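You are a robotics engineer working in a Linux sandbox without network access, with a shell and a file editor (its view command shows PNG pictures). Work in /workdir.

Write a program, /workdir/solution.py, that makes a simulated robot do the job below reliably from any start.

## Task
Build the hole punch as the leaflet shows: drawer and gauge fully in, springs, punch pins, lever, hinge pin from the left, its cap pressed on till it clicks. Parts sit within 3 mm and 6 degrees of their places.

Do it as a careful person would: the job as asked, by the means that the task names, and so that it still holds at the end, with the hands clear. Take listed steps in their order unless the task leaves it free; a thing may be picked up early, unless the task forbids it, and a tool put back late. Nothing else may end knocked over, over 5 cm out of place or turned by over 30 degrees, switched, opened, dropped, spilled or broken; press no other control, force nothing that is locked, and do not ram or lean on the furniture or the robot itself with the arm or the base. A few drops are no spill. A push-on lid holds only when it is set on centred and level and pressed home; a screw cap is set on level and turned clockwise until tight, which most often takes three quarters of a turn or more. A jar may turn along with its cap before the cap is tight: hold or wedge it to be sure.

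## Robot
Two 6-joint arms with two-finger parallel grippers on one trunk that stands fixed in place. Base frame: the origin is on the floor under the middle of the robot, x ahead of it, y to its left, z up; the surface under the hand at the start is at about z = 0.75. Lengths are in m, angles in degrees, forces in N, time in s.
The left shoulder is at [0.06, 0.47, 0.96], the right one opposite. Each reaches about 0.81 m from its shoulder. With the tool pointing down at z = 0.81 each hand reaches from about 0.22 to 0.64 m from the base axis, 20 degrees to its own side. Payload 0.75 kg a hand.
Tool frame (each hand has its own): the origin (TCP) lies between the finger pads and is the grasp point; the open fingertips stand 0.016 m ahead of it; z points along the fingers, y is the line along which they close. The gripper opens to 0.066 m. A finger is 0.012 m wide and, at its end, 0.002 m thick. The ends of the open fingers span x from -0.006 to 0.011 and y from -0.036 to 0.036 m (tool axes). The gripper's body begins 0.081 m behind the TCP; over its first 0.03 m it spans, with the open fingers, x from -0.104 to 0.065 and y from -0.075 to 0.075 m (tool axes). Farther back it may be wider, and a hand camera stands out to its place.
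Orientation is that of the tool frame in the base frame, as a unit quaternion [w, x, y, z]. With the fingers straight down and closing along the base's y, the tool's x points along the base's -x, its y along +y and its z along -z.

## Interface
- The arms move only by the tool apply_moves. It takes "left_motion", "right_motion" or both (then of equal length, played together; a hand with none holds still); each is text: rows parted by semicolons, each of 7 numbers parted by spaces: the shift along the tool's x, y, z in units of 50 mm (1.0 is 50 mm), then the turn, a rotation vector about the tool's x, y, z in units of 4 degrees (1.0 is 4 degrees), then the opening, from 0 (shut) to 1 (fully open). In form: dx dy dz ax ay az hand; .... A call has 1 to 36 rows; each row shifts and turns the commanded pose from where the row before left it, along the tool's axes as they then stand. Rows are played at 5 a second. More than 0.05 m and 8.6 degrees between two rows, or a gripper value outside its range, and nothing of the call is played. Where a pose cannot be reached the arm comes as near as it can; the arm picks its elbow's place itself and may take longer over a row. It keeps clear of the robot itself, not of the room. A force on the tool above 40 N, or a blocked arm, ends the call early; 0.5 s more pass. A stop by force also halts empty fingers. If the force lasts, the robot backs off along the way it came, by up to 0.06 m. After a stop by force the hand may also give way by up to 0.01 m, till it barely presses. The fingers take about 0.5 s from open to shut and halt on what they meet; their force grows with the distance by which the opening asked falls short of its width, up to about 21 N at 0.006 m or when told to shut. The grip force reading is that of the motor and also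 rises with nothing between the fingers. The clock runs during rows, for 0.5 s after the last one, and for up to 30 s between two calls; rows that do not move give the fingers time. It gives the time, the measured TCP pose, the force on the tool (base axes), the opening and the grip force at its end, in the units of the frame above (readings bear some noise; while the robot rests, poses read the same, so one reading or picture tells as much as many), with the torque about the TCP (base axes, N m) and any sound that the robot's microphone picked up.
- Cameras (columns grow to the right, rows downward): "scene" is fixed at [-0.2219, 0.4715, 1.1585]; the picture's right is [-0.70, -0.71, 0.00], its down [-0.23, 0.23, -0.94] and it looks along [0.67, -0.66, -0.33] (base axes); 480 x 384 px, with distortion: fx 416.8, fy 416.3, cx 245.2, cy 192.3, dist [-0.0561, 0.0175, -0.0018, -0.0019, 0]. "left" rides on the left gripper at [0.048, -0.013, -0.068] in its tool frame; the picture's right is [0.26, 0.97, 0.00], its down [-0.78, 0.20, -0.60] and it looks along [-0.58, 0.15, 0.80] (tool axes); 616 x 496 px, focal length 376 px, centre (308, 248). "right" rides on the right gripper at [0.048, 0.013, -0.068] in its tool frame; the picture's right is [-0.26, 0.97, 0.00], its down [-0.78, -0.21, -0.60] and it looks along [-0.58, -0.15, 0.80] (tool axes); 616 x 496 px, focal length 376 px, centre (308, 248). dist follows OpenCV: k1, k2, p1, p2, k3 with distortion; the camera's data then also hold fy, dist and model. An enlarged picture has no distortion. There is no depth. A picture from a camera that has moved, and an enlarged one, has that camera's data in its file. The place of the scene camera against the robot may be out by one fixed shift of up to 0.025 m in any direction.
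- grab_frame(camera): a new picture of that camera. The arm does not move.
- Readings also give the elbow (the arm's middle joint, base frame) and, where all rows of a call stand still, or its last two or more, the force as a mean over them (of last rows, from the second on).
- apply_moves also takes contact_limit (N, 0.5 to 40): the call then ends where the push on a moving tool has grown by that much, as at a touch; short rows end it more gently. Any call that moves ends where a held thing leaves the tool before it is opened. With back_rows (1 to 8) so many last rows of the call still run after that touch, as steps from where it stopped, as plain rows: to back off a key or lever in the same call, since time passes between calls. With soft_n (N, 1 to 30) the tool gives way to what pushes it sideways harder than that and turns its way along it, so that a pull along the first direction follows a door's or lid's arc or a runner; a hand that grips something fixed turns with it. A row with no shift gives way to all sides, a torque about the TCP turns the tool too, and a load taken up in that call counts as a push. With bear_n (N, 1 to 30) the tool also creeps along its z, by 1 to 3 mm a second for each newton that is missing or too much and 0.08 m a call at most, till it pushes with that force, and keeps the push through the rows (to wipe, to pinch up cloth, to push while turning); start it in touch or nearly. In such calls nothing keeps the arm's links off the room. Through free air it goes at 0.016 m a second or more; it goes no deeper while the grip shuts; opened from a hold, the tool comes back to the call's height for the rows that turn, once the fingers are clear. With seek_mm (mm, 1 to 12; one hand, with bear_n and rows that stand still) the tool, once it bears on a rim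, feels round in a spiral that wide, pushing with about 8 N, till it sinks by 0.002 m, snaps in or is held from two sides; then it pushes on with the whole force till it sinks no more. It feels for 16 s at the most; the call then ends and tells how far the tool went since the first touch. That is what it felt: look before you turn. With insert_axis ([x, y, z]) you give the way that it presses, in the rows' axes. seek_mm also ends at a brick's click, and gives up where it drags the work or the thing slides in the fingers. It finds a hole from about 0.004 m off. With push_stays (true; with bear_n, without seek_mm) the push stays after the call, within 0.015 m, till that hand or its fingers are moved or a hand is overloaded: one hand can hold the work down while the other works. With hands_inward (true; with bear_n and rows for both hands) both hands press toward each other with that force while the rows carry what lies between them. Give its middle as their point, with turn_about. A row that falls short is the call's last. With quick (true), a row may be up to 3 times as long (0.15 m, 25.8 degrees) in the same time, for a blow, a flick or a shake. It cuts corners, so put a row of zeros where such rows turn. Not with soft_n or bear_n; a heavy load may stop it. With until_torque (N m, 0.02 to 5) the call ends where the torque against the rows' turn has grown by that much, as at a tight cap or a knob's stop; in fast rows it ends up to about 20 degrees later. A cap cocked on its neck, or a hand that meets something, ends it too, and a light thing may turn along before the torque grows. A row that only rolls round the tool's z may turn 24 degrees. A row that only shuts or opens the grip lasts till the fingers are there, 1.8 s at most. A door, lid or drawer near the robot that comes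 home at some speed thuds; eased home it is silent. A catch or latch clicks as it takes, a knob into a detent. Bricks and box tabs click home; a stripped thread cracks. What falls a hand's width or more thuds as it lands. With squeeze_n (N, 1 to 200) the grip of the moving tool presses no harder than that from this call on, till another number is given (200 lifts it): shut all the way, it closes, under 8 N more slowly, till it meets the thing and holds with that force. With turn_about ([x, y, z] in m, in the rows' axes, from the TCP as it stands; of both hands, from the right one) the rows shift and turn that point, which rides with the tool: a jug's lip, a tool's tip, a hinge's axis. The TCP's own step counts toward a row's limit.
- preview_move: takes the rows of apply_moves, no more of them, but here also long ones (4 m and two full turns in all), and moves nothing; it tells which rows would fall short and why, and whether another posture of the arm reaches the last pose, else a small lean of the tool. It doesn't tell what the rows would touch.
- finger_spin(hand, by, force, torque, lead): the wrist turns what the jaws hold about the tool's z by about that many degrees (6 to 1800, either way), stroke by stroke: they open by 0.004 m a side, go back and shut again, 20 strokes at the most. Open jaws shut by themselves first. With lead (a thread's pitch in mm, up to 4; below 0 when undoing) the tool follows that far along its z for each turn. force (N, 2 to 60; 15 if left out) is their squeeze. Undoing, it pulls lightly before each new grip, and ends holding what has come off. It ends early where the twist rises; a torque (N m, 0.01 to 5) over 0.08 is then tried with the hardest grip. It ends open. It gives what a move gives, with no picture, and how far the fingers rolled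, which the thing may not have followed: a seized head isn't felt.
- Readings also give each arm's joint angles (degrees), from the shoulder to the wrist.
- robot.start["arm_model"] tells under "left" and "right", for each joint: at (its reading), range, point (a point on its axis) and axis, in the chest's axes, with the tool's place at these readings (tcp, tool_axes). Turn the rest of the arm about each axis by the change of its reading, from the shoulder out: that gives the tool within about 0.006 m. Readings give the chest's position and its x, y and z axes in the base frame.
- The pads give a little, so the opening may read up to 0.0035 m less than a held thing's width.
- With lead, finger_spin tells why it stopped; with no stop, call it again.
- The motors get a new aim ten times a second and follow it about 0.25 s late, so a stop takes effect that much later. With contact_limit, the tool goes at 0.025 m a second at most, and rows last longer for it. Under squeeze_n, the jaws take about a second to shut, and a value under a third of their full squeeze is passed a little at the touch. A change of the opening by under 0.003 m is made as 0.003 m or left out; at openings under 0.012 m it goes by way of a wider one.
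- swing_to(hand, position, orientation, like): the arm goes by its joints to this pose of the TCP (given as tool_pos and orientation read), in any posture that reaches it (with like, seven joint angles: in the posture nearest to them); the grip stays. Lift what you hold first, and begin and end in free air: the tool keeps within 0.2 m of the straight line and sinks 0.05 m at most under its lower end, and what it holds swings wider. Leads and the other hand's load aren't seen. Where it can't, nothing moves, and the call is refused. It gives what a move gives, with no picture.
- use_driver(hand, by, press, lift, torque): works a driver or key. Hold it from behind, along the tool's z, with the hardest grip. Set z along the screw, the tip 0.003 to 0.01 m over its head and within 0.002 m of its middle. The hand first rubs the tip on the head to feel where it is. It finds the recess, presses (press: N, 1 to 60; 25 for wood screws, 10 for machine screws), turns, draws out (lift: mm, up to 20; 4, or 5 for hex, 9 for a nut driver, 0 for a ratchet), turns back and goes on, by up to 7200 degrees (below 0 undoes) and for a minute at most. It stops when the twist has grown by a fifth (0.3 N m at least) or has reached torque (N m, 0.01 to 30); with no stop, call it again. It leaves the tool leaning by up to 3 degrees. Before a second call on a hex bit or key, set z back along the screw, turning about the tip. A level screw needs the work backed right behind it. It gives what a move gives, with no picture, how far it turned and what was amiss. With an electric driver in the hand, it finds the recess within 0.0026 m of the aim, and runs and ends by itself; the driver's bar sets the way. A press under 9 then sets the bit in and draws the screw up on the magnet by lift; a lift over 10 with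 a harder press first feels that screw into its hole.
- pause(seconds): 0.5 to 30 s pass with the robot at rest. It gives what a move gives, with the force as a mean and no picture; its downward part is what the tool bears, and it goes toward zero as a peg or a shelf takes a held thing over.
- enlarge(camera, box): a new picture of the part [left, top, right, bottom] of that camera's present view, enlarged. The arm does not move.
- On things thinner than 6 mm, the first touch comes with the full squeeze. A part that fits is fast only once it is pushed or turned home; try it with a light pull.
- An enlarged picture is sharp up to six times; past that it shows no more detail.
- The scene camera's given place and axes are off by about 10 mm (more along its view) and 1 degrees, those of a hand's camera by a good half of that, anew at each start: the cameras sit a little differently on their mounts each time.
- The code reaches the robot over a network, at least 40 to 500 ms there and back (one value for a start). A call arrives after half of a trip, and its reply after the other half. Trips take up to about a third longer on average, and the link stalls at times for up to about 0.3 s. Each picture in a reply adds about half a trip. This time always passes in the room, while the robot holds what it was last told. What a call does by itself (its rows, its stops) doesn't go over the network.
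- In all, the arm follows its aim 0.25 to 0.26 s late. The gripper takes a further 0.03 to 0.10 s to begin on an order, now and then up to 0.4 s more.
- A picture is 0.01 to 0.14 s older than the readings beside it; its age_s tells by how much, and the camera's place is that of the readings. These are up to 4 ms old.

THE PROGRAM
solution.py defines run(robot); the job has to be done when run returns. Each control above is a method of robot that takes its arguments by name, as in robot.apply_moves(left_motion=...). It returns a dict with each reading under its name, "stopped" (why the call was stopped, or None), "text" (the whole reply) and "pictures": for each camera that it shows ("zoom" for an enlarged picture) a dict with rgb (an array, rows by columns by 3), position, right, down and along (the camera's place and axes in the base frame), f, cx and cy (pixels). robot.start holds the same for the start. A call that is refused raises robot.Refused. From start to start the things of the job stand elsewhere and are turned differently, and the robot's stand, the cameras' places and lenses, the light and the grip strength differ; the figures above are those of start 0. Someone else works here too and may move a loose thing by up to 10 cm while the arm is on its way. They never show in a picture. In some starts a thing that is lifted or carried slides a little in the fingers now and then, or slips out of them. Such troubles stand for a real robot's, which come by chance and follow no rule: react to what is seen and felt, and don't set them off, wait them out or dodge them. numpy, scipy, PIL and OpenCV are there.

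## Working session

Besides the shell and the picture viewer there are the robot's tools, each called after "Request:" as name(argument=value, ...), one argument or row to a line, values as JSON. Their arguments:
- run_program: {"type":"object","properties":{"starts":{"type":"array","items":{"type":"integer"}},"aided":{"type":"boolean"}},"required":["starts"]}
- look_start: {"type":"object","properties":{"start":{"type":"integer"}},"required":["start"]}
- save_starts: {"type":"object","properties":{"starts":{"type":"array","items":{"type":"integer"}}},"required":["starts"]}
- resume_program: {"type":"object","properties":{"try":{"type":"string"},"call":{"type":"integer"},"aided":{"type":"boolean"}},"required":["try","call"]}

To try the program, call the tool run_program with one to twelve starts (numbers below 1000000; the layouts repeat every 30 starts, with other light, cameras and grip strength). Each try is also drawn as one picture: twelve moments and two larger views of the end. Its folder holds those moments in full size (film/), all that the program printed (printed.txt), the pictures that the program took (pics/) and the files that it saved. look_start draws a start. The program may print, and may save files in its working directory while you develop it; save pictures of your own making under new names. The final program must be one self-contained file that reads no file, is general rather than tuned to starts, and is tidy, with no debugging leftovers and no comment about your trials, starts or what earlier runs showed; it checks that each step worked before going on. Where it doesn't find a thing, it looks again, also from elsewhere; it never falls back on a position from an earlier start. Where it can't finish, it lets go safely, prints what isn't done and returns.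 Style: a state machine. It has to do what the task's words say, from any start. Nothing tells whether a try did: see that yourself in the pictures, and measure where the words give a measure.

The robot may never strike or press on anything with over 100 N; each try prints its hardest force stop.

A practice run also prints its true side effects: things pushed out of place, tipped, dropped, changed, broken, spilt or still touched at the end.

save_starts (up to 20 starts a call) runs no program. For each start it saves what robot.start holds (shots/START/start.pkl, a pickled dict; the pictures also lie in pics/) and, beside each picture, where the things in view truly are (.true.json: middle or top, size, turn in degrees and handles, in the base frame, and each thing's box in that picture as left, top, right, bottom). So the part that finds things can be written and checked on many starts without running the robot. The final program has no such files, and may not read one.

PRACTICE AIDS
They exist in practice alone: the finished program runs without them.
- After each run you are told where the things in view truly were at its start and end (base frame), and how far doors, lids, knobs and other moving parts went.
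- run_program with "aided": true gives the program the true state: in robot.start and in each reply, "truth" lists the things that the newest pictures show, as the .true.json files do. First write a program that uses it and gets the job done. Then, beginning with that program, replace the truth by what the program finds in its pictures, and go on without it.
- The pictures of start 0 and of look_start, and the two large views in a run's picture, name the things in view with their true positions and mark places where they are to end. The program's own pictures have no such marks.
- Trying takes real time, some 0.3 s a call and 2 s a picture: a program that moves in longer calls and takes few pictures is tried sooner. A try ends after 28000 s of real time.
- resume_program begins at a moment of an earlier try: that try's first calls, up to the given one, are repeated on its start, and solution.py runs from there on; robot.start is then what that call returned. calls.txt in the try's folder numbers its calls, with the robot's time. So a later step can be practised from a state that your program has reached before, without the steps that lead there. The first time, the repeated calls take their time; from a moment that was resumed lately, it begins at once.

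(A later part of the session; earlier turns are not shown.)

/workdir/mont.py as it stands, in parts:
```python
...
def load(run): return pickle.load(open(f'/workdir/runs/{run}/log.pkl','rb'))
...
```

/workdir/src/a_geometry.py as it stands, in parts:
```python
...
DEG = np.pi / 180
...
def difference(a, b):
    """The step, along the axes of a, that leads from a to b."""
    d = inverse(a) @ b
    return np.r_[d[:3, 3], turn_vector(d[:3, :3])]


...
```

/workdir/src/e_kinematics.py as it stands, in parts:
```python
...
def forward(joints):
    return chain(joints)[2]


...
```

```bash
cd /workdir; cat dev.py pm.py pm2.py e8.py views.py
```

```text
import pickle,glob,sys,time,json,os
for _f in sorted(glob.glob('/workdir/src/[a-y]_*.py')): exec(compile(open(_f).read(),_f,'exec'))
np.set_printoptions(precision=3,suppress=True,linewidth=170)
def load(run): return pickle.load(open(f'/workdir/runs/{run}/log.pkl','rb'))
def campose(p): return pose(p['position'],Rotation.from_matrix(np.c_[p['right'],p['down'],p['along']]).as_matrix())
def overlay(view,items,scale=1,gain=None):
    im=view.rgb.astype(np.float32)
    if gain: im=255*(im/255)**gain
    im=cv2.resize(im.astype(np.uint8),None,fx=scale,fy=scale,interpolation=cv2.INTER_CUBIC)
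    cols=[(255,0,255),(0,255,0),(0,200,255),(255,128,0),(255,0,0),(0,0,255)]
    for k,(sh,pl) in enumerate(items):
        e=Edges(view,sh,pl,step=4.0/scale,most=3000)
        for p in e.pixels:
            x,y=np.round((p+0.5)*scale-0.5).astype(int); im[y,x]=cols[k%6]
            if scale<2: im[y,x+1]=cols[k%6]
    return im
def sheet(ims,cols=3,out='/workdir/pics/a.png',tags=None,scale=1):
    ims=[np.ascontiguousarray(cv2.resize(i,None,fx=scale,fy=scale,interpolation=cv2.INTER_AREA) if scale!=1 else i.copy()) for i in ims]
    for i,t in zip(ims,tags or []): cv2.putText(i,str(t),(4,14),0,0.5,(0,0,0),3); cv2.putText(i,str(t),(4,14),0,0.5,(255,255,0),1)
    while len(ims)%cols: ims.append(ims[0]*0)
    cv2.imwrite(out,np.vstack([np.hstack(ims[i:i+cols]) for i in range(0,len(ims),cols)])[:,:,::-1])
def fmt(M): return f"{M[:3,3]*1000} {turn_vector(M[:3,:3])/DEG}"
from dev import *
def m_base(p):
    s=Shape()
    s.box((-p['fx'],p['fx']),(-p['fy'],p['fy']),(1,p['fz']),bevel=0.3)
    s.box((-58,58),(-62,62),(p['fz'],p['top']),bevel=1.2)
    for k in(-1,1):
        s.box((p['g0'],p['g1']),(k*p['gy0'],k*p['gy1']),(p['gb'],p['gt']),bevel=0.6)
        s.box((p['gs'],p['g1']),(k*p['gy0'],k*p['gy1']),(p['top'],p['gb']+1),bevel=0.6)
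        s.lathe([(p['gt'],p['ro']),(p['rt']-0.5,p['ro'])],(p['gx'],k*35))
        s.box((p['c0'],p['c1']),(k*p['cy0'],k*p['cy1']),(p['top'],p['ct']),bevel=0.6)
        s.box((p['k0'],p['k1']),(k*p['ky'],k*p['cy0']),(p['kb'],p['kt']),bevel=0.6)
        s.box((p['k0'],p['s0']),(k*p['ky'],k*p['cy0']),(p['kt'],p['st']),bevel=0.6)
        s.box((p['s1'],p['k1']),(k*p['ky'],k*p['cy0']),(p['kt'],p['st']),bevel=0.6)
        s.draw(circle(p['hr'],(p['hx'],p['hz']),16),k*p['cy1'],1,k)
        s.draw(circle(p['hr'],(p['hx'],p['hz']),16),k*p['cy0'],1,-k)
        s.draw(circle(p['ri'],(p['gx'],k*35)),p['rt']-0.49)
    s.draw(rectangle((p['d0'],p['d1']),(p['dz0'],p['dz1'])),-62,1,-1)
    s.draw(rectangle((p['u0'],p['u1']),(p['uz0'],p['uz1'])),62,1,1)
    return s
def m_board(p):
    s=Shape()
    s.box((-120,160),(-345,345),(-12,0),bevel=0.6)
    s.box((p['rail'],160),(-345,345),(0,18),bevel=0.6)
    s.box((-p['mx'],p['mx']),(-p['my'],p['my']),(0,1))
    s.box((p['ra0'],p['ra1']),(p['ray0'],p['ray1']),(0,p['rat']),bevel=0.6)
    for y in(-125,-175): s.draw(circle(p['rar'],(112,y),12),p['rat'])
    s.box((115-p['cpx'],115+p['cpx']),(p['cpy0'],p['cpy1']),(0,p['cpt']),bevel=0.6)
    for y in(p['hy0'],p['hy1']):
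        s.box((60-p['hwx'],60+p['hwx']),(y-p['hwy'],y+p['hwy']),(0,p['ht']),bevel=0.5)
        for k in(-1,1): s.box((60+k*p['hi'],60+k*p['ho']),(y-p['hwy'],y+p['hwy']),(p['ht'],p['htt']),bevel=0.5)
    for y in(125,175): s.lathe([(0,p['pr']),(p['ph'],p['pr'])],(105,y),sides=16)
    return s
PAR=dict(fx=58,fy=62,fz=3,top=21,g0=3.5,g1=35,gy0=24,gy1=46,gb=24,gs=26,gt=41,ro=9.5,ri=7.5,rt=44,gx=14,c0=29,c1=58,cy0=52.5,cy1=56.5,ct=87,k0=29.5,k1=57.5,ky=46,kb=63,kt=68,st=74,s0=34,s1=53,hr=3,hx=44,hz=78.5,
 d0=-2,d1=30,dz0=4.5,dz1=17,u0=-39.5,u1=-27.5,uz0=8.5,uz1=17,
 rail=152,mx=75,my=85,ra0=101,ra1=123,ray0=-187,ray1=-113,rat=16,rar=3.3,cpx=5,cpy0=-288,cpy1=-268,cpt=6,hy0=-305,hy1=-225,hwx=8,hwy=4,ht=9.5,hi=3,ho=6,htt=14,pr=3,ph=6)
def jointfit(shots,objs,par,free,iters=4,widths=(3,2,1.5,1),psig=1.5,verbose=True,campr=(10,3)):
    """shots: list of dict(views=[View],cam=pose,objs=[names]); objs: name->(builder, placefn(par))"""
    par=dict(par);p0=dict(par);n=len(free);c0=[s['cam'].copy() for s in shots]
    for width in widths:
        sh={k:b(par).finish() for k,(b,f) in objs.items()};pl={k:f(par) for k,(b,f) in objs.items()}
        dV={}
        for k,(b,f) in objs.items():
            D=np.zeros((len(sh[k].corners),3,n))
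            for a,nm in enumerate(free):
                q=dict(par);q[nm]+=0.01
                D[:,:,a]=(apply(inverse(pl[k])@f(q),b(q).corners)-sh[k].corners)/0.01
            dV[k]=D
        Js=[];Os=[];Ms=[];Ws=[]
        for si,s in enumerate(shots):
            for v in s['views']:
                v.camera=s['cam']
                for k in getattr(v,'objs',s['objs']):
                    v.screens=[(sh[o],pl[o]) for o in getattr(v,'objs',s['objs']) if o!=k]+s.get('scr',lambda c:[])(s['cam'])
                    e=Edges(v,sh[k],pl[k],step=4,most=900)
                    if not e.count: continue
                    o,m=e.peaks(int(3*width+3))
                    J=np.zeros((e.count,n+6*len(shots)))
                    en=sh[k].ends[sh[k].line[e.index]];t=sh[k].share[e.index][:,None,None]
                    J[:,:n]=np.einsum('ni,nia->na',e.gradient,dV[k][en[:,0]]*(1-t)+dV[k][en[:,1]]*t)
                    rel=inverse(s['cam'])@pl[k];g=e.gradient@rel[:3,:3].T;Xc=apply(rel,e.points)
                    J[:,n+6*si:n+6*si+6]=-np.c_[g,np.cross(Xc,g)]
                    Js.append(J);Os.append(o);Ms.append(m)
        J=np.vstack(Js);O=np.vstack(Os);M=np.vstack(Ms)
        pri=np.r_[np.ones(n)/psig**2,np.tile(np.r_[np.ones(3)/(campr[0]*MM)**2,np.ones(3)/(campr[1]*DEG)**2],len(shots))]
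        pull=np.r_[[par[k]-p0[k] for k in free],np.concatenate([difference(c,s['cam']) for c,s in zip(c0,shots)])]
        x=np.zeros(J.shape[1])
        for it in range(iters):
            aim,w=nearest_peaks(O,M,J@x,width);Jw=J*(w/(3*width**2))[:,None];H=Jw.T@J+np.diag(pri)
            x=np.linalg.solve(H,Jw.T@aim-pri*pull)
        for a,k in enumerate(free): par[k]+=x[a]
        for si,s in enumerate(shots): s['cam']=stepped(s['cam'],x[n+6*si:][:6])
    sd=np.sqrt(np.diag(np.linalg.inv(H)))
    if verbose: print('support',w.mean().round(3),' '.join(f'{k}={par[k]:.2f}'+(f'(±{sd[a]:.1f})' if sd[a]>0.25 else '') for a,k in enumerate(free)))
    for s in shots:
        for v in s['views']: v.camera=s['cam']
    return par
I4=lambda p:np.eye(4)
def m_finger(p,k):
    s=Shape()
    def sec(z,x0,x1,t=None):
        t=p['t0']+p['ts']/100*(16-z) if t is None else t
        return [(x,k*y,z) for x in(x0,x1) for y in(p['yo']+p['ys']/100*(16-z),t)]
    back=lambda z:p['xa']-p['sa']/100*(16-z);front=lambda z:p['xb']+p['sb']/100*(16-z)
    zh=p['zh'];xh=p['xh']
    s.solid(sec(16,back(16),front(16))+sec(zh,back(zh),front(zh)))
    s.solid(sec(zh,back(zh),xh)+sec(-38,back(-38),xh-p['sh']/100*(zh+38)))
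    zk=p['zk']
    s.solid(sec(zh,xh,front(zh))+sec(zk,xh+p['sg']/100*(zh-zk),front(zk)))
    prof=[(front(zk),zk)]+[(p['kx']+p['kr']*np.cos(a),p['kz']+p['kr']*np.sin(a)) for a in np.radians([55,35,15,-5,-25,-45,-65,-90])]+[(front(zk)-7,zk-1)]
    s.solid([(x,k*y,z) for x,z in prof for y in(p['yo']+p['ys']/100*(16-z),p['t0']+p['ts']/100*(16-zk))],edges=False)
    s.box((p['bx0'],p['bx1']),(k*p['by0'],k*p['by1']),(-81,p['bz']),edges=False)
    return s
def tool(l,h): 
    q=l[h+'_orientation'];return pose(l[h+'_tool_pos'],Rotation.from_quat(q[1:]+q[:1]).as_matrix())
from pm import *
def m_base(p):
    s=Shape()
    s.box((-p['fx'],p['fx']),(-p['fy'],p['fy']),(1,p['fz']),bevel=0.3)
    s.box((-58,58),(-62,62),(p['fz'],p['top']),bevel=p.get('pb',1.5))
    for k in(-1,1):
        s.box((p['g0'],p['g1']),(k*p['gy0'],k*p['gy1']),(p['gb'],p['gt']),bevel=0.8)
        s.box((p['gs'],p['g1']),(k*p['gy0'],k*p['gy1']),(p['top'],p['gb']+1),bevel=0.8)
        s.lathe([(p['gt'],p['ro']),(p['rt'],p['ro'])],(p['gx'],k*p['gy']))
        s.box((p['c0'],p['c1']),(k*p['cy0'],k*p['cy1']),(p['top'],p['ct']),bevel=0.8)
        s.box((p['k0'],p['k1']),(k*p['ky'],k*p['cy0']),(p['kb'],p['kt']),bevel=0.8)
        s.box((p['k0'],p['s0']),(k*p['ky'],k*p['cy0']),(p['kt'],p['st']),bevel=0.8)
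        s.box((p['s1'],p['k1']),(k*p['ky'],k*p['cy0']),(p['kt'],p['st']),bevel=0.8)
        s.draw(circle(p['hr'],(p['hx'],p['hz']),16),k*p['cy1'],1,k)
        s.draw(circle(p['hr'],(p['hx'],p['hz']),16),k*p['cy0'],1,-k)
        s.draw(circle(7.0,(p['gx'],k*p['gy'])),p['rt']+0.01)
    s.draw(rectangle((p['d0'],p['d1']),(p['dz0'],p['dz1'])),-62,1,-1)
    s.draw(rectangle((p['u0'],p['u1']),(p['uz0'],p['uz1'])),62,1,1)
    return s
def m_board(p):
    s=Shape()
    s.box((-120,160),(-345,345),(-12,0),bevel=0.6)
    s.box((p['rail'],160),(-345,345),(0,p['railh']),bevel=0.6)
    s.box((-p['mx'],p['mx']),(-p['my'],p['my']),(0,p['mh']))
    s.box((p['ra0'],p['ra1']),(p['ray0'],p['ray1']),(0,p['rat']),bevel=0.6)
    for y in(-125,-175): s.draw(circle(p['rar'],(112,y),12),p['rat'])
    s.box((115-p['cpx'],115+p['cpx']),(p['cpy0'],p['cpy1']),(0,p['cpt']),bevel=0.6)
    for y in(p['hy0'],p['hy1']):
        s.box((60-p['hwx'],60+p['hwx']),(y-p['hwy'],y+p['hwy']),(0,p['ht']),bevel=0.5)
        for k in(-1,1): s.box((60+k*p['hi'],60+k*p['ho']),(y-p['hwy'],y+p['hwy']),(p['ht'],p['htt']),bevel=0.5)
    for y in(125,175): s.lathe([(0,p['pr']),(p['ph'],p['pr'])],(105,y),sides=16)
    s.box((p['b0'],p['b1']),(275-p['bw'],275+p['bw']),(0,8),bevel=0.6)
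    return s
def m_drawer(p):
    s=Shape()
    s.box((0,p['dL']),(-p['dw'],p['dw']),(0,p['dh']),bevel=0.8)
    s.draw(rectangle((p['di0'],p['di1']),(-p['diw'],p['diw'])),p['dh'])
    s.box((-p['dft'],0),(-p['dfw'],p['dfw']),(0,p['dfh']),bevel=0.8)
    s.box((-p['dk'],-p['dft']),(-p['dkw'],p['dkw']),(p['dkb'],p['dkt']),bevel=1.5)
    return s
def m_gauge(p):
    s=Shape()
    s.box((0,p['uL']),(-p['uw'],p['uw']),(0,p['uh']),bevel=0.6)
    s.box((-p['uk'],0),(-p['ukw'],p['ukw']),(0,p['ukt']),bevel=1.5)
    return s
def m_lever(p):
    s=Shape()
    s.lathe([(-p['lb'],p['lr']),(p['lb'],p['lr'])],axis=1)
    z=(-p['lz0'],-p['lz1'])
    s.box((-p['lf'],p['lf2']),(-p['lb'],p['lb']),(-p['lz0'],-p['lfz']),bevel=0.6)
    w,w2=p['lw'],p['lw2']
    s.prism([(-p['lf']+1,w),(-p['lf']+1,-w),(-p['lx1'],w),(-p['lx1'],-w),(-p['lx2'],w2),(-p['lx2'],-w2)],z,bevel=0.6)
    c=[(-p['lL']+p['lc']+x,k*(w2-p['lc']+y)) for x,y in [(p['lc']*np.cos(a),p['lc']*np.sin(a)) for a in np.radians([90,112.5,135,157.5,180])] for k in(-1,1)]
    s.prism(c+[(-p['lx2']+1,w2),(-p['lx2']+1,-w2)],z,bevel=0.6)
    for k in(-1,1):
        s.box((-p['lrx'],-4),(k*p['lr0'],k*p['lr1']),(-p['lz1'],p['lrt']),bevel=0.6)
        s.draw(circle(p['lh'],sides=16),k*p['lb'],1,k)
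    return s
def m_hinge(p):
    s=Shape()
    s.lathe([(0,6.2),(-p['nk']+0.8,6.2),(-p['nk'],5.4)],axis=0)
    s.lathe([(0,p['nr']),(p['nL']-p['nt'],p['nr']),(p['nL'],p['nr2'])],axis=0,creases=False)
    s.draw(circle(p['nr2'],sides=8),p['nL'],0)
    return s
def m_cap(p):
    s=Shape()
    s.prism(octagon(p['cw']),(-p['cl'],0),0)
    s.draw(octagon(p['cb']),0,0)
    return s
def m_pin(p):
    s=Shape()
    s.lathe([(0,p['pw']),(p['pk'],p['pw'])])
    s.lathe([(-p['pl'],p['ps']),(0,p['ps'])])
    return s
def m_spring(p):
    return Shape().lathe([(0,p['sr']),(p['sh'],p['sr'])],bevel=0.6)
P1,C1=pickle.load(open('fit1.pkl','rb'))
PAR2=dict(P1,gy=35,ro=9,rt=45,mx=75,my=85,ct=87,
 dL=120,dw=15,dh=11,di0=2,di1=118,diw=13,dft=3,dfw=18,dfh=16,dk=17,dkw=7,dkb=3,dkt=18,dx=0,dy=0,dyaw=0,
 uL=100,uw=5.5,uh=7,uk=12,ukw=9,ukt=23,ux=0,uy=0,uyaw=0,
 lb=51.5,lr=7,lz0=11,lz1=7,lfz=6,lf=10,lf2=10,lw=44,lw2=24,lx1=43,lx2=52,lL=100,lc=9,lrx=92,lr0=20.5,lr1=24,lrt=2,lh=3,lx=99,ly=275,lz=19,
 nk=12,nr=2.5,nL=124,nt=4,nr2=1,nx=60,ny=-210,nz=12.3,cw=12,cl=16,cb=6.5,cx=115,cy=-270,cz=12,
 pw=7,pk=7,pl=35,ps=3,p1x=117,p1y=-53,p2x=133,p2y=-127,sr=6.5,sh=18,s1x=117,s1y=91,s2x=105,s2y=175)
def objs0():
  return {'base':(m_base,I4),'board':(m_board,I4),
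 'drawer':(m_drawer,lambda p:at(-36+p['dx'],-283+p['dy'],0,228+p['dyaw'])@at(-51.5)),
 'gauge':(m_gauge,lambda p:at(-82+p['ux'],263+p['uy'],0,-90+p['uyaw'])@at(-44)),
 'lever':(m_lever,lambda p:at(p['lx'],p['ly'],p['lz'])),
 'hinge':(m_hinge,lambda p:at(p['nx'],p['ny'],p['nz'],-90)),
 'cap':(m_cap,lambda p:at(p['cx'],p['cy'],p['cz'],90)),
 'pin1':(m_pin,lambda p:at(p['p1x'],p['p1y'],p['pl'])),'pin2':(m_pin,lambda p:at(p['p2x'],p['p2y'],p['pl'])),
 's1':(m_spring,lambda p:at(p['s1x'],p['s1y'])),'s2':(m_spring,lambda p:at(p['s2x'],p['s2y']))}
def merge(items):
    s=Shape()
    for f,M in items:
        o=len(s.corners);s.corners=np.vstack([s.corners,apply(M,f.corners)])
        for q in f.solids:
            n=q[:,:3]@M[:3,:3].T;s.solids.append(np.c_[n,q[:,3]-n@M[:3,3]])
        s.lines+=[(l[0]+o,l[1]+o,M[:3,:3]@l[2],M[:3,:3]@l[3])+l[4:] for l in f.lines]
    return s.finish()
FP={'t0': 1.87, 'ts': 43.55, 'yo': 0.08, 'ys': 9.74, 'xa': -1, 'xb': 9, 'sa': 35.5,'sh':35.5,'sg':19.4, 'sb': 19.4, 'zh': -1.73, 'xh': 2.8, 'zk': -38., 'kx': 18, 'kz': -48.84, 'kr': 8.51, 'bx0': -18.0, 'bx1': 20.0, 'by0': 7.0, 'by1': 25.0, 'bz': -57.0}
def fingers(g): return merge([(m_finger(FP,k),pose([0,k*g/2,0])) for k in(-1,1)])
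import pickle
def qtool(o,h):
    q=o[h+'_orientation'];return pose(o[h+'_tool_pos'],Rotation.from_quat(list(q[1:])+list(q[:1])).as_matrix())
def run(robot):
    log=[];rng=np.random.default_rng(1)
    for h in HANDS[:1]:
        k=1 if h=='left' else -1
        S=pose([0.06,0.47*k,0.96]);st={}
        def rec(o,tag):
            st['q']=backward(inverse(S)@qtool(o,h));log.append(dict(h=h,tag=tag,t=o['time_s'],q=st['q'],c=st['c'].copy(),F=o[h+'_force'],M=o[h+'_torque'],j=o[h+'_joint angles'],stopped=o['stopped']))
        def swing(M):
            q=Rotation.from_matrix(M[:3,:3]).as_quat()
            o=robot.swing_to(hand=h,position=[float(v) for v in M[:3,3]],orientation=[float(q[3])]+[float(v) for v in q[:3]]);st['c']=backward(inverse(S)@M);rec(o,'swing')
        def play(cs,tag):
            rows=[]
            for c in cs:
                d=difference(forward(st['c']),forward(c));st['c']=c
                rows.append(' '.join(f'{v:.6f}' for v in(*(d[:3]/0.05),*(d[3:]/4/DEG),1)))
            rec(robot.apply_moves(**{h+'_motion':';'.join(rows)}),tag)
        D=np.diag([-1.,1,-1])
        for n,M in enumerate([pose([0.36,0.12*k,0.90],turn(Z*-k*1.5)@turn(Y*-0.35)@D),pose([0.30,0.3*k,0.88],turn(Z*-k*0.3)@D)]):
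            swing(M);c0=st['c'].copy()
            for z in(0,1,3):
              for i in range(14):
                a=rng.choice([-1,1],6)*rng.uniform(1.8,3,6)*DEG
                a=np.where(np.abs(st['c']+a-c0)>4*DEG,-a,a)
                c=st['c']
                play([c+a*(j+1)/3 for j in range(3)]+[c+a]*z,f'rand{z}')
                play([st['c']+np.sign(a)*0.2*DEG]*(1+z),f'more{z}')
        swing(pose([0.3,0.4*k,1.0],D))
    pickle.dump(log,open('log.pkl','wb'))
CAM={'left':(np.array([0.048,-0.013,-0.068]),np.array([-0.58,0.15,0.80])),'right':(np.array([0.048,0.013,-0.068]),np.array([-0.58,-0.15,0.80]))}
def ori(yaw,tilt): return rot('z',yaw)@rot('y',-tilt)@DOWN
def view(h,target,d,yaw,tilt):
    R=ori(yaw,tilt); c,a=CAM[h]
    return T(np.array(target)-R@(a*d+c),R)
def qseed(h,M):
    sg=1 if h=='right' else -1
    az=np.arctan2(M[1,3]+sg*0.47,M[0,3]-0.06)
    yaw=np.arctan2(-M[1,0],-M[0,0])
    return np.array([sg*az,0.2,1.4,0,1.3,sg*((az-yaw+np.pi)%(2*np.pi)-np.pi)])
```

```bash
cd /workdir; cat f7.py f9.py mont.py; python3 -c "
import pickle
p,c=pickle.load(open('fit4.pkl','rb'))
print({k:round(float(v),2) for k,v in p.items()})
"; cat shots/0/pics/000_scene.true.json | head -80; ls shots/0 shots/0/pics; ls runs
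```

```text
from pm2 import *
_,P=load('006_start0');O=objs0();cams=pickle.load(open('cams6.pkl','rb'));F=fingers(0.066)
shots=[]
for i in cams:
    p=P[i];mount=inverse(campose(p))@tool(p['last'],p['cam'])
    shots.append(dict(views=[View(p),View(P[i+1])],cam=cams[i],objs=list(O),scr=lambda c,m=mount:[(F,c@m)]))
par,cams=pickle.load(open('fit3.pkl','rb'));par.update(railh=14.5,rail=152,dft=2,dz0=4.0,dk=17,dx=0,dy=0,lfz=6,sh=18)
for s,i in zip(shots,cams): s['cam']=cams[i]
fixed=['mx','my','ri','lb']
par=jointfit(shots,O,par,[k for k in par if k not in fixed],widths=(3,2,1.5,1,1))
pickle.dump((par,{i:s['cam'] for i,s in zip(cams,shots)}),open('fit4.pkl','wb'))
ALL=merge([(b(par),f(par)) for b,f in O.values()])
ims=[]
for i in(14,16,18,26,36,34,32,30,4):
    v=shots[i//2]['views'][1];v.screens=[];ims.append(overlay(v,[(ALL,np.eye(4))],1,0.7 if i<30 else 1.6))
sheet(ims,3)
ims=[]
for i,(x,y) in[(14,(420,290)),(16,(280,310)),(4,(290,140)),(2,(300,130)),(30,(250,140)),(18,(330,30))]:
    v=shots[i//2]['views'][1];a=overlay(v,[(ALL,np.eye(4))],5,0.45 if i<30 else 0.8);y=max(y,50);ims.append(a[(y-50)*5:(y+50)*5,(x-60)*5:(x+60)*5])
sheet(ims,3)
from pm2 import *
from scipy.optimize import least_squares
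import lib1
_,P=load('006_start0');par,cams=pickle.load(open('fit4.pkl','rb'));W=at(375,-50,762)
st=pickle.load(open('shots/0/start.pkl','rb'))
print(st['arm_model']['right'])
for h in HANDS:
    K=lib1.Kin(st,h);I=[i for i in cams if P[i]['cam']==h]
    T=[tool(P[i]['last'],h) for i in I];Q=[K.ik(t,np.radians(P[i]['last'][h+'_joint angles'])[lib1.J6]) for t,i in zip(T,I)]
    print(h,'ik-read',np.array([np.degrees(q)-np.array(P[i]['last'][h+'_joint angles'])[lib1.J6] for q,i in zip(Q,I)]).mean(0))
    C=inverse(T[0])@campose(P[I[0]])
    def tau(q):
        M,J=K.fk(q,True);R=np.eye(3);p=np.zeros(3);pts=[]
        for i in range(6):
            pts.append(R@K.pt[i]+p);E=turn(K.ax[i]*(q[i]-K.at[i]));p=p+R@(K.pt[i]-E@K.pt[i]);R=R@E
        A=J[3:].T;t=np.zeros(6)
        for m,c,n in[(0.8,(pts[1]+pts[2])/2,2),(0.75,(pts[2]+pts[4])/2,3),(0.9,apply(M,[0,0,-0.11]),6)]:
            for j in range(n): t[j]+=A[j]@np.cross(c-pts[j],[0,0,-9.8*m])
        return t
    TA=[tau(q) for q in Q]
    for name,sig in[('off+mount',(2,0,0,0)),('off+mount+base',(2,0,5,1)),('off+sag+mount',(2,1,0,0)),('all',(2,1,5,1))]:
        S=np.r_[[sig[0]*DEG]*6,np.array([.5,.5,.5,2,2,2])*sig[1]*DEG,[sig[2]*MM]*3,[sig[3]*DEG]*3,[3.5*MM]*3,[0.6*DEG]*3]
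        def err(x):
            x=x*S
            return np.array([difference(W@cams[i],stepped(np.eye(4),x[12:18])@K.fk(q+x[:6]+x[6:12]*t)@stepped(C,x[18:])) for i,q,t in zip(I,Q,TA)])*np.r_[[1000]*3,[57.3]*3]
        r=least_squares(lambda x:np.r_[(err(x)/[.7,.7,.7,.2,.2,.2]).ravel(),x],np.zeros(24))
        x=r.x*S;print(name,'rms',np.sqrt((err(r.x)**2).mean(0)),'\n  off',x[:6]/DEG,'sag',x[6:12]/DEG,'\n  base',x[12:15]*1000,x[15:18]/DEG,'mount',x[18:21]*1000,x[21:]/DEG)
    print(err(r.x))
import pickle,sys,numpy as np,cv2
def load(run): return pickle.load(open(f'/workdir/runs/{run}/log.pkl','rb'))
def mont(imgs,tags,out,cols=3,scale=1.0):
    ims=[]
    for im,t in zip(imgs,tags):
        im=cv2.resize(np.ascontiguousarray(im),(int(616*scale),int(496*scale)),interpolation=cv2.INTER_AREA if scale<1 else cv2.INTER_CUBIC)
        cv2.putText(im,t,(4,16),0,0.5,(255,0,255),1); ims.append(im)
    while len(ims)%cols: ims.append(ims[0]*0)
    W=np.vstack([np.hstack(ims[i:i+cols]) for i in range(0,len(ims),cols)])
    cv2.imwrite(out,W[:,:,::-1])
if __name__=='__main__':
    _,P=load(sys.argv[1])
    if len(sys.argv)==2: print([(i,p['tag']) for i,p in enumerate(P)])
    else:
        I=[int(a) for a in sys.argv[2].split(',')]
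        mont([P[i]['rgb'] for i in I],[f"{i} {P[i]['tag']}" for i in I],'/workdir/pics/a.png',int(sys.argv[3]) if len(sys.argv)>3 else 3,float(sys.argv[4]) if len(sys.argv)>4 else 1)
{'fx': 57.86, 'fy': 60.85, 'fz': 3.53, 'top': 20.18, 'g0': 2.79, 'g1': 36.05, 'gy0': 24.05, 'gy1': 45.97, 'gb': 24.42, 'gs': 25.02, 'gt': 41.29, 'ro': 8.72, 'ri': 8.33, 'rt': 44.9, 'gx': 13.29, 'c0': 28.85, 'c1': 57.86, 'cy0': 51.84, 'cy1': 55.96, 'ct': 87.34, 'k0': 28.83, 'k1': 58.02, 'ky': 44.92, 'kb': 61.26, 'kt': 67.26, 'st': 72.89, 's0': 33.47, 's1': 54.34, 'hr': 3.21, 'hx': 43.77, 'hz': 78.44, 'd0': -2.04, 'd1': 29.78, 'dz0': 1.94, 'dz1': 16.45, 'u0': -39.99, 'u1': -28.17, 'uz0': 8.78, 'uz1': 16.57, 'rail': 151.97, 'mx': 75.0, 'my': 85.0, 'ra0': 100.98, 'ra1': 123.16, 'ray0': -194.9, 'ray1': -104.93, 'rat': 17.66, 'rar': 3.58, 'cpx': 7.0, 'cpy0': -290.13, 'cpy1': -266.26, 'cpt': 6.04, 'hy0': -302.94, 'hy1': -222.89, 'hwx': 10.03, 'hwy': 3.98, 'ht': 9.73, 'hi': 2.97, 'ho': 6.03, 'htt': 12.72, 'pr': 3.65, 'ph': 5.74, 'gy': 35.27, 'dL': 120.18, 'dw': 15.37, 'dh': 10.67, 'di0': 2.1, 'di1': 117.96, 'diw': 13.35, 'dft': 0.45, 'dfw': 17.95, 'dfh': 14.74, 'dk': 16.11, 'dkw': 6.81, 'dkb': -0.1, 'dkt': 17.73, 'dx': 0.44, 'dy': 0.35, 'dyaw': -0.42, 'uL': 100.03, 'uw': 5.65, 'uh': 7.34, 'uk': 12.05, 'ukw': 9.34, 'ukt': 22.69, 'ux': -0.02, 'uy': 0.21, 'uyaw': -0.03, 'lb': 51.5, 'lr': 6.77, 'lz0': 10.62, 'lz1': 7.11, 'lfz': 5.17, 'lf': 9.63, 'lf2': 9.83, 'lw': 44.18, 'lw2': 25.37, 'lx1': 43.11, 'lx2': 53.49, 'lL': 99.4, 'lc': 8.7, 'lrx': 91.25, 'lr0': 21.01, 'lr1': 24.03, 'lrt': -0.19, 'lh': 2.85, 'lx': 98.47, 'ly': 274.52, 'lz': 18.73, 'nk': 11.76, 'nr': 2.51, 'nL': 124.56, 'nt': 2.53, 'nr2': 1.21, 'nx': 59.5, 'ny': -209.49, 'nz': 12.29, 'cw': 12.09, 'cl': 14.21, 'cb': 6.18, 'cx': 115.01, 'cy': -270.12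, 'cz': 11.71, 'pw': 6.98, 'pk': 6.86, 'pl': 34.28, 'ps': 2.99, 'p1x': 116.72, 'p1y': -52.95, 'p2x': 132.78, 'p2y': -126.87, 'sr': 6.29, 'sh': 16.95, 's1x': 116.62, 's1y': 90.65, 's2x': 104.79, 's2y': 174.77, 'railh': 15.35, 'mh': 0.47, 'b0': 1.01, 'b1': 82.88, 'bw': 21.54}
{"time_s": 0.0, "things": [{"name": "chip drawer", "centre": [0.339, -0.333, 0.771], "size": [0.137, 0.036, 0.018], "yaw": 48.0, "tilt": 0, "foot_top_z": [0.762, 0.78], "box": [296, 209, 353, 220]}, {"name": "paper gauge", "centre": [0.293, 0.213, 0.773], "size": [0.112, 0.018, 0.023], "yaw": -90.0, "tilt": 0, "foot_top_z": [0.762, 0.785], "box": [102, 300, 172, 339]}, {"name": "return spring", "centre": [0.492, 0.041, 0.771], "size": [0.013, 0.013, 0.018], "yaw": 38.0, "tilt": 0, "foot_top_z": [0.762, 0.78], "box": [159, 237, 165, 246]}, {"name": "punch pin", "centre": [0.492, -0.103, 0.783], "size": [0.014, 0.014, 0.042], "yaw": -168.0, "tilt": 0, "foot_top_z": [0.762, 0.804], "box": [210, 208, 217, 226]}, {"name": "return spring", "centre": [0.48, 0.125, 0.771], "size": [0.013, 0.013, 0.018], "yaw": -90.0, "tilt": 0, "foot_top_z": [0.762, 0.78], "box": [126, 251, 134, 261]}, {"name": "punch pin", "centre": [0.508, -0.177, 0.783], "size": [0.014, 0.014, 0.042], "yaw": -115.0, "tilt": 0, "foot_top_z": [0.762, 0.804]}, {"name": "punch lever", "centre": [0.429, 0.225, 0.779], "size": [0.103, 0.11, 0.018], "yaw": -90.0, "tilt": 0, "foot_top_z": [0.77, 0.788], "box": [52, 257, 120, 302]}, {"name": "hinge pin", "centre": [0.434, -0.316, 0.774], "size": [0.012, 0.012, 0.136], "yaw": 0.0, "tilt": 90, "foot_top_z": [0.767, 0.782], "box": [271, 197, 307, 213]}, {"name": "pin cap", "centre": [0.49, -0.328, 0.774], "size": [0.012, 0.012, 0.016], "yaw": -157.0, "tilt": 90, "foot_top_z": [0.768, 0.78], "box": [274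, 196, 281, 202]}, {"name": "punch base", "centre": [0.375, -0.05, 0.806], "size": [0.124, 0.116, 0.086], "yaw": -90.0, "tilt": 0, "foot_top_z": [0.763, 0.849], "box": [190, 197, 270, 269]}, {"name": "punch parts board", "centre": [0.395, -0.05, 0.765], "size": [0.69, 0.28, 0.03], "yaw": -90.0, "tilt": 0, "foot_top_z": [0.75, 0.78], "box": [31, 188, 363, 355]}, {"name": "punch leaflet", "centre": [0.663, -0.062, 0.883], "size": [0.42, 0.193, 0.265], "yaw": -88.0, "tilt": 0, "foot_top_z": [0.75, 1.015], "box": [54, 102, 242, 251]}, {"name": "index card", "centre": [0.66, 0.32, 0.751], "size": [0.127, 0.076, 0.002], "yaw": -87.0, "tilt": 0, "foot_top_z": [0.749, 0.753], "box": [-3, 249, 39, 276]}]}shots/0:
pics
start.pkl

shots/0/pics:
000_left.json
000_left.png
000_left.true.json
000_right.json
000_right.png
000_right.true.json
000_scene.json
000_scene.png
000_scene.true.json
002_start1
004_start0
005_start0
005_start7
006_start0
007_start0
008_start10
008_start3
008_start4
009_start0
009_start7
010_start0
011_start0
012_start0
```

View /workdir/start0/pics/000_scene.png

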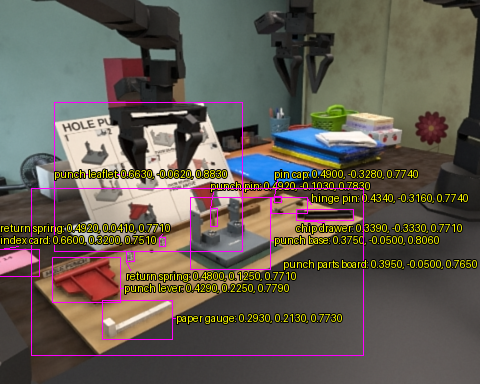

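```bash
cd /workdir; python3 mont.py 006_start0; python3 mont.py 006_start0 0,2,14,15,16,17,26,27,30 3 0.9; cat tab.txt | head -70
```

```text
[(0, 'base_front'), (1, 'base_front_z1.6'), (2, 'base_r'), (3, 'base_r_z1.6'), (4, 'base_rlow'), (5, 'base_rlow_z2'), (6, 'base_top'), (7, 'base_top_z1.6'), (8, 'base_rb'), (9, 'base_rb_z1.6'), (10, 'cheek_l_in'), (11, 'cheek_l_in_z4'), (12, 'guide'), (13, 'guide_z5'), (14, 'drawer'), (15, 'drawer_z1.6'), (16, 'drawer2'), (17, 'drawer2_z1.6'), (18, 'hinge'), (19, 'hinge_z1.6'), (20, 'cap'), (21, 'cap_z5'), (22, 'hingetip'), (23, 'hingetip_z5'), (24, 'hingehead'), (25, 'hingehead_z5'), (26, 'pin'), (27, 'pin_z3'), (28, 'base_l'), (29, 'base_l_z1.6'), (30, 'base_llow'), (31, 'base_llow_z2'), (32, 'lever'), (33, 'lever_z1.6'), (34, 'lever2'), (35, 'lever2_z1.6'), (36, 'gauge'), (37, 'gauge_z1.8'), (38, 'gauge2'), (39, 'gauge2_z1.8'), (40, 'spring'), (41, 'spring_z6')]
chip drawer
   0 [0.339, -0.333, 0.771] [0.137, 0.036, 0.018] 48.0 0 [0.762, 0.78]
   1 [0.255, -0.311, 0.771] [0.137, 0.036, 0.018] -90.0 0 [0.762, 0.78]
   2 [0.382, -0.209, 0.771] [0.137, 0.036, 0.018] -61.0 0 [0.762, 0.78]
   3 [0.266, -0.257, 0.771] [0.137, 0.036, 0.018] -94.0 0 [0.762, 0.78]
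   4 [0.344, -0.339, 0.771] [0.137, 0.036, 0.018] -109.0 0 [0.762, 0.78]
   5 [0.291, -0.4, 0.771] [0.137, 0.036, 0.018] -141.0 0 [0.762, 0.78]
   6 [0.342, -0.466, 0.768] [0.137, 0.036, 0.018] 121.0 8 [0.749, 0.787]
   7 [0.327, -0.325, 0.771] [0.137, 0.036, 0.018] -111.0 0 [0.762, 0.78]
   8 [0.292, -0.329, 0.771] [0.137, 0.036, 0.018] 149.0 0 [0.762, 0.78]
   9 [0.373, -0.203, 0.771] [0.137, 0.036, 0.018] 95.0 0 [0.762, 0.78]
   10 [0.296, -0.316, 0.771] [0.137, 0.036, 0.018] -93.0 0 [0.762, 0.78]
   11 [0.286, -0.41, 0.769] [0.137, 0.036, 0.018] -51.0 10 [0.749, 0.788]
   12 [0.251, -0.337, 0.771] [0.137, 0.036, 0.018] -96.0 0 [0.762, 0.78]
   13 [0.297, -0.247, 0.771] [0.137, 0.036, 0.018] -112.0 0 [0.762, 0.78]
   14 [0.255, -0.311, 0.771] [0.137, 0.036, 0.018] -90.0 0 [0.762, 0.78]
   15 [0.286, -0.331, 0.771] [0.137, 0.036, 0.018] -81.0 0 [0.762, 0.78]
   16 [0.345, -0.304, 0.771] [0.137, 0.036, 0.018] 45.0 0 [0.762, 0.78]
   17 [0.355, -0.261, 0.771] [0.137, 0.036, 0.018] -90.0 0 [0.762, 0.78]
   18 [0.361, -0.147, 0.771] [0.137, 0.036, 0.018] 79.0 0 [0.762, 0.78]
   19 [0.305, -0.261, 0.771] [0.137, 0.036, 0.018] -90.0 0 [0.762, 0.78]
   20 [0.255, -0.361, 0.771] [0.137, 0.036, 0.018] -90.0 0 [0.762, 0.78]
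   21 [0.253, -0.343, 0.771] [0.137, 0.036, 0.018] -90.0 0 [0.762, 0.78]
   22 [0.281, -0.408, 0.771] [0.137, 0.036, 0.018] 102.0 0 [0.762, 0.78]
   23 [0.275, -0.199, 0.771] [0.137, 0.036, 0.018] -107.0 0 [0.762, 0.78]
   24 [0.29, -0.234, 0.771] [0.137, 0.036, 0.018] 126.0 0 [0.762, 0.78]
   25 [0.255, -0.311, 0.771] [0.137, 0.036, 0.018] -90.0 0 [0.762, 0.78]
   26 [0.259, -0.482, 0.771] [0.137, 0.036, 0.018] -80.0 0 [0.762, 0.78]
   27 [0.291, -0.324, 0.771] [0.137, 0.036, 0.018] -127.0 0 [0.762, 0.78]
   28 [0.282, -0.301, 0.771] [0.137, 0.036, 0.018] -122.0 0 [0.762, 0.78]
   29 [0.274, -0.378, 0.771] [0.137, 0.036, 0.018] 66.0 0 [0.762, 0.78]
paper gauge
   0 [0.293, 0.213, 0.773] [0.112, 0.018, 0.023] -90.0 0 [0.762, 0.785]
   1 [0.272, 0.27, 0.773] [0.112, 0.018, 0.023] 86.0 0 [0.762, 0.785]
   2 [0.356, 0.392, 0.775] [0.112, 0.018, 0.023] -115.0 14 [0.75, 0.799]
   3 [0.28, 0.324, 0.769] [0.112, 0.018, 0.023] 106.0 9 [0.749, 0.789]
   4 [0.293, 0.213, 0.773] [0.112, 0.018, 0.023] -90.0 0 [0.762, 0.785]
   5 [0.277, 0.187, 0.773] [0.112, 0.018, 0.023] 93.0 0 [0.762, 0.785]
   6 [0.293, 0.163, 0.773] [0.112, 0.018, 0.023] -90.0 0 [0.762, 0.785]
   7 [0.293, 0.263, 0.773] [0.112, 0.018, 0.023] -90.0 0 [0.762, 0.785]
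   8 [0.24, 0.25, 0.773] [0.112, 0.018, 0.023] -91.0 12 [0.75, 0.795]
   9 [0.343, 0.313, 0.773] [0.112, 0.018, 0.023] -90.0 0 [0.762, 0.785]
   10 [0.299, 0.247, 0.773] [0.112, 0.018, 0.023] -77.0 0 [0.762, 0.785]
   11 [0.284, 0.192, 0.773] [0.112, 0.018, 0.023] -70.0 0 [0.762, 0.785]
   12 [0.271, 0.279, 0.773] [0.112, 0.018, 0.023] 108.0 0 [0.762, 0.785]
   13 [0.243, 0.213, 0.773] [0.112, 0.018, 0.023] -90.0 0 [0.762, 0.785]
   14 [0.264, 0.2, 0.773] [0.112, 0.018, 0.023] -90.0 0 [0.762, 0.785]
   15 [0.243, 0.163, 0.773] [0.112, 0.018, 0.023] -90.0 0 [0.762, 0.785]
   16 [0.293, 0.263, 0.773] [0.112, 0.018, 0.023] -90.0 0 [0.762, 0.785]
   17 [0.343, 0.263, 0.773] [0.112, 0.018, 0.023] -90.0 0 [0.762, 0.785]
   18 [0.371, 0.407, 0.771] [0.112, 0.018, 0.023] -62.0 11 [0.75, 0.793]
   19 [0.322, 0.217, 0.773] [0.112, 0.018, 0.023] -60.0 0 [0.762, 0.785]
   20 [0.264, 0.161, 0.773] [0.112, 0.018, 0.023] -55.0 0 [0.762, 0.785]
   22 [0.269, 0.15, 0.773] [0.112, 0.018, 0.023] -90.0 0 [0.762, 0.785]
   23 [0.243, 0.263, 0.773] [0.112, 0.018, 0.023] -90.0 0 [0.762, 0.785]
   24 [0.243, 0.313, 0.773] [0.112, 0.018, 0.023] -90.0 0 [0.762, 0.785]
   25 [0.266, 0.277, 0.773] [0.112, 0.018, 0.023] -56.0 0 [0.762, 0.785]
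   26 [0.268, 0.179, 0.773] [0.112, 0.018, 0.023] 129.0 0 [0.762, 0.785]
   27 [0.263, 0.195, 0.773] [0.112, 0.018, 0.023] 119.0 0 [0.762, 0.785]
   28 [0.243, 0.213, 0.773] [0.112, 0.018, 0.023] -90.0 0 [0.762, 0.785]
   29 [0.243, 0.213, 0.773] [0.112, 0.018, 0.023] -90.0 0 [0.762, 0.785]
return spring
   0 [0.492, 0.041, 0.771] [0.013, 0.013, 0.018] 38.0 0 [0.762, 0.78]
   0 [0.48, 0.125, 0.771] [0.013, 0.013, 0.018] -90.0 0 [0.762, 0.78]
   1 [0.418, 0.043, 0.771] [0.013, 0.013, 0.018] -125.0 0 [0.762, 0.78]
   1 [0.465, 0.163, 0.771] [0.013, 0.013, 0.018] -157.0 0 [0.762, 0.78]
   2 [0.543, 0.136, 0.771] [0.013, 0.013, 0.018] 50.0 0 [0.762, 0.78]
   2 [0.565, 0.197, 0.771] [0.013, 0.013, 0.018] -53.0 0 [0.762, 0.78]
   3 [0.43, 0.06, 0.771] [0.013, 0.013, 0.018] 113.0 0 [0.762, 0.78]
   3 [0.444, 0.113, 0.771] [0.013, 0.013, 0.018] 89.0 0 [0.762, 0.78]
```

View /workdir/pics/a.png

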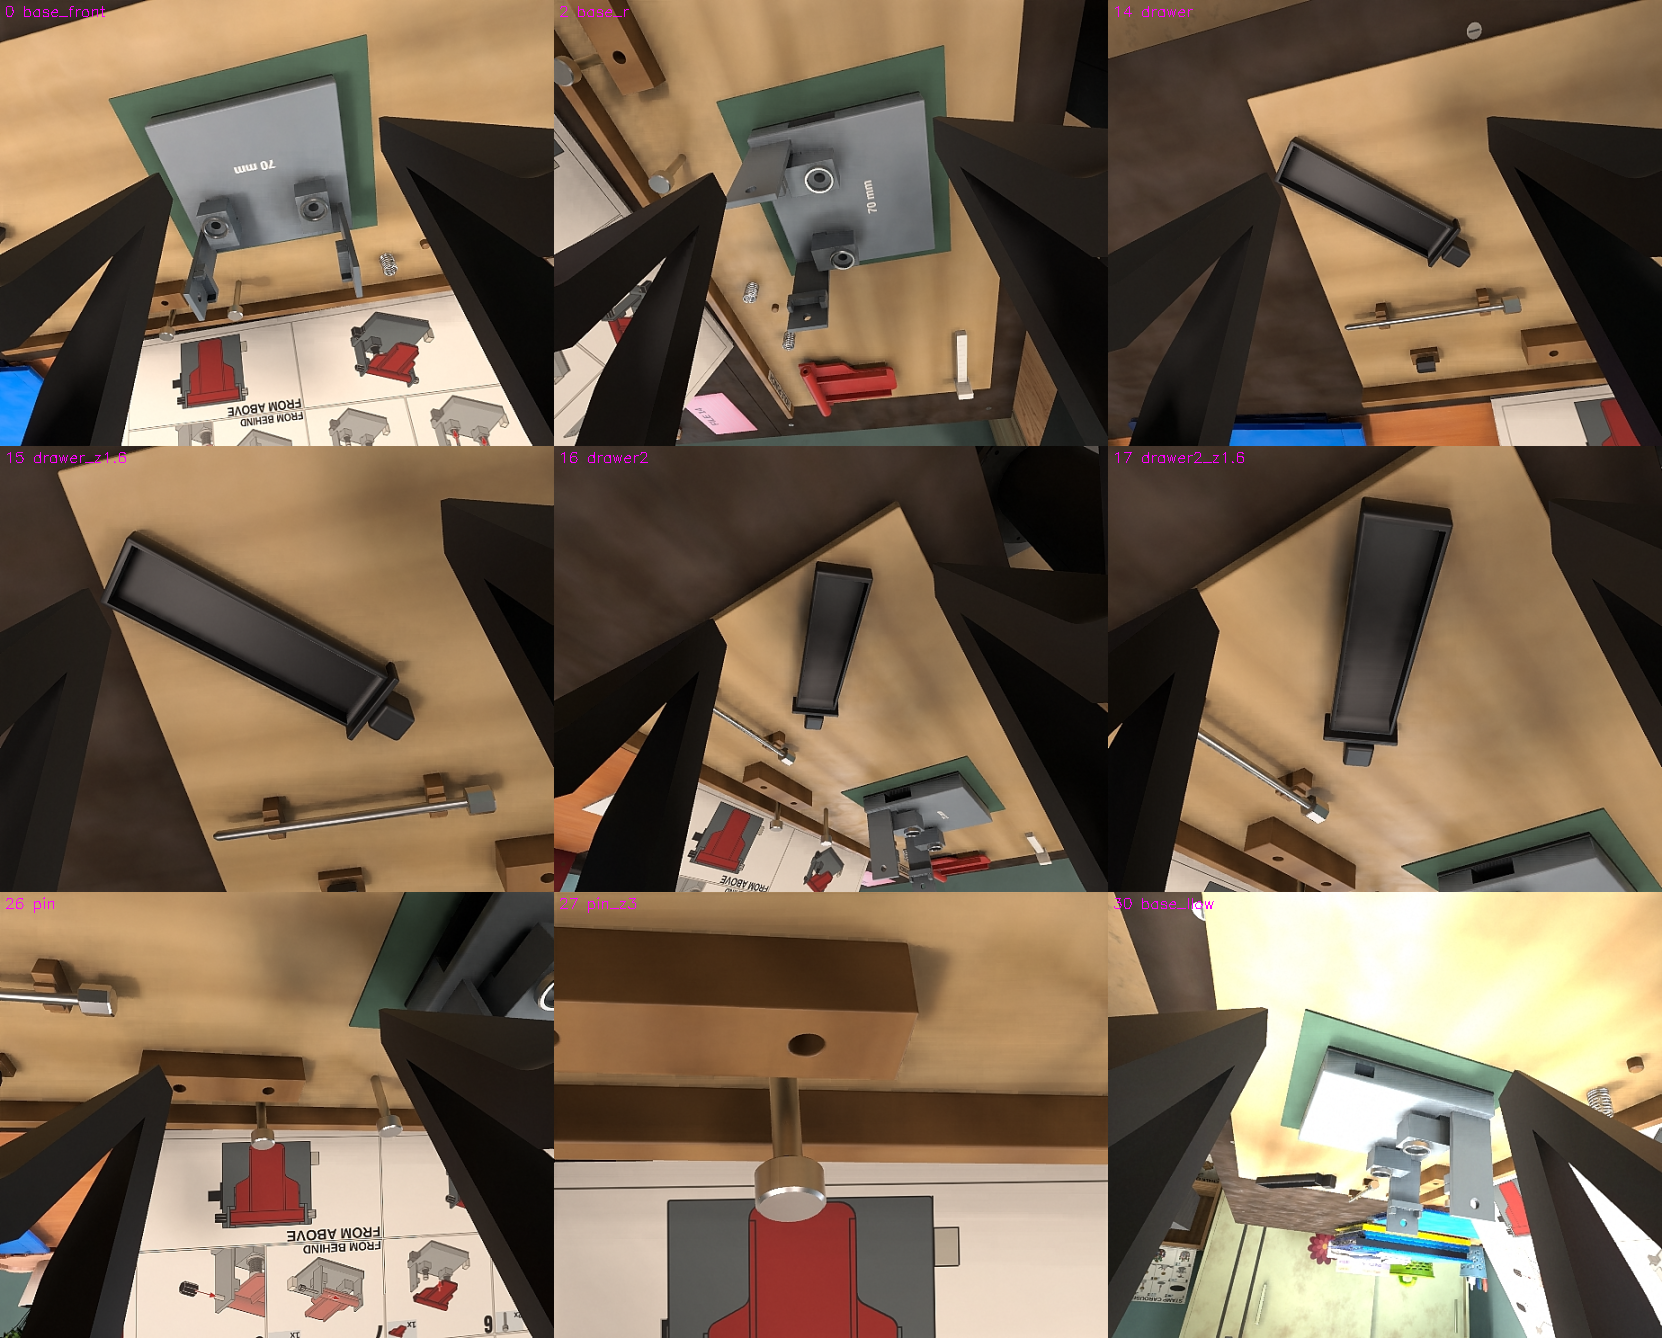

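```bash
cd /workdir; cat > an9.py <<'E'
from dev import *
for r in['009_start0','009_start7','010_start0','011_start0','012_start0']:
    L=load(r)
    if isinstance(L,tuple): L=L[0]
    print(r,len(L),list(L[0].keys()),sorted(set(l['tag'] for l in L))[:30])
def jac(q):
    T=forward(q);J=np.zeros((6,6))
    for i in range(6):
        d=difference(T,forward(q+np.eye(6)[i]*1e-6))/1e-6;J[:,i]=np.r_[T[:3,:3]@d[:3],T[:3,:3]@d[3:]]
    return J
L=load('012_start0')
for part in(L[:85],L[86:-1]):
  t=np.array([jac(l['q']).T@np.r_[l['F'],l['M']] for l in part]);d=np.array([l['c']-l['q'] for l in part])/DEG
  for j in range(6):
    A=np.c_[d[:,j],np.ones(len(d))];x=np.linalg.lstsq(A,t[:,j],rcond=None)[0];print(j,'Nm/deg',x,'res',(t[:,j]-A@x).std().round(3),'tau sd',t[:,j].std().round(3), 'lead sd',d[:,j].std().round(3))
E
python3 an9.py
python3 - <<'E'
import json,glob,numpy as np
for s in range(30):
    T={}
    for c in('scene','left','right'):
        for t in json.load(open(f'/workdir/shots/{s}/pics/000_{c}.true.json'))['things']: T[t['name']+str(t['centre'])]=t
    b=[t for t in T.values() if t['name']=='punch base'][0]['centre']
    o=[]
    for t in T.values():
        if t['name'] in('chip drawer','paper gauge','return spring','punch pin','punch lever','hinge pin','pin cap','punch base','punch parts board'):continue
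        o.append(f"{t['name'][-12:]} ({(t['centre'][0]-b[0])*1000:.0f},{(t['centre'][1]-b[1])*1000:.0f}) h{(t['foot_top_z'][1]-0.762)*1000:.0f}"+(f" yaw{t['yaw']:.0f}" if 'leaf' in t['name'] else f" {t['size'][0]*1000:.0f}x{t['size'][1]*1000:.0f}"))
    print(s,b[:2],'; '.join(o))
E
```

```text
009_start0 294 ['h', 'tag', 't', 'q', 'c', 'F', 'M', 'j', 'stopped'] ['drift', 'more', 'pre', 'ramp+', 'ramp-', 'rand2', 'rand3', 'rand8', 'swing']
009_start7 294 ['h', 'tag', 't', 'q', 'c', 'F', 'M', 'j', 'stopped'] ['drift', 'more', 'pre', 'ramp+', 'ramp-', 'rand2', 'rand3', 'rand8', 'swing']
0 [0.375, -0.05] unch leaflet (288,-12) h253 yaw-88; index card (285,370) h-9 127x76
1 [0.325, -0.05] unch leaflet (271,-19) h253 yaw-90Traceback (most recent call last):
  File "/workdir/an9.py", line 5, in <module>
    print(r,len(L),list(L[0].keys()),sorted(set(l['tag'] for l in L))[:30])
                        ^^^^^^^^^
AttributeError: 'tuple' object has no attribute 'keys'
Traceback (most recent call last):
  File "<stdin>", line 10, in <module>
KeyError: 'foot_top_z'
```

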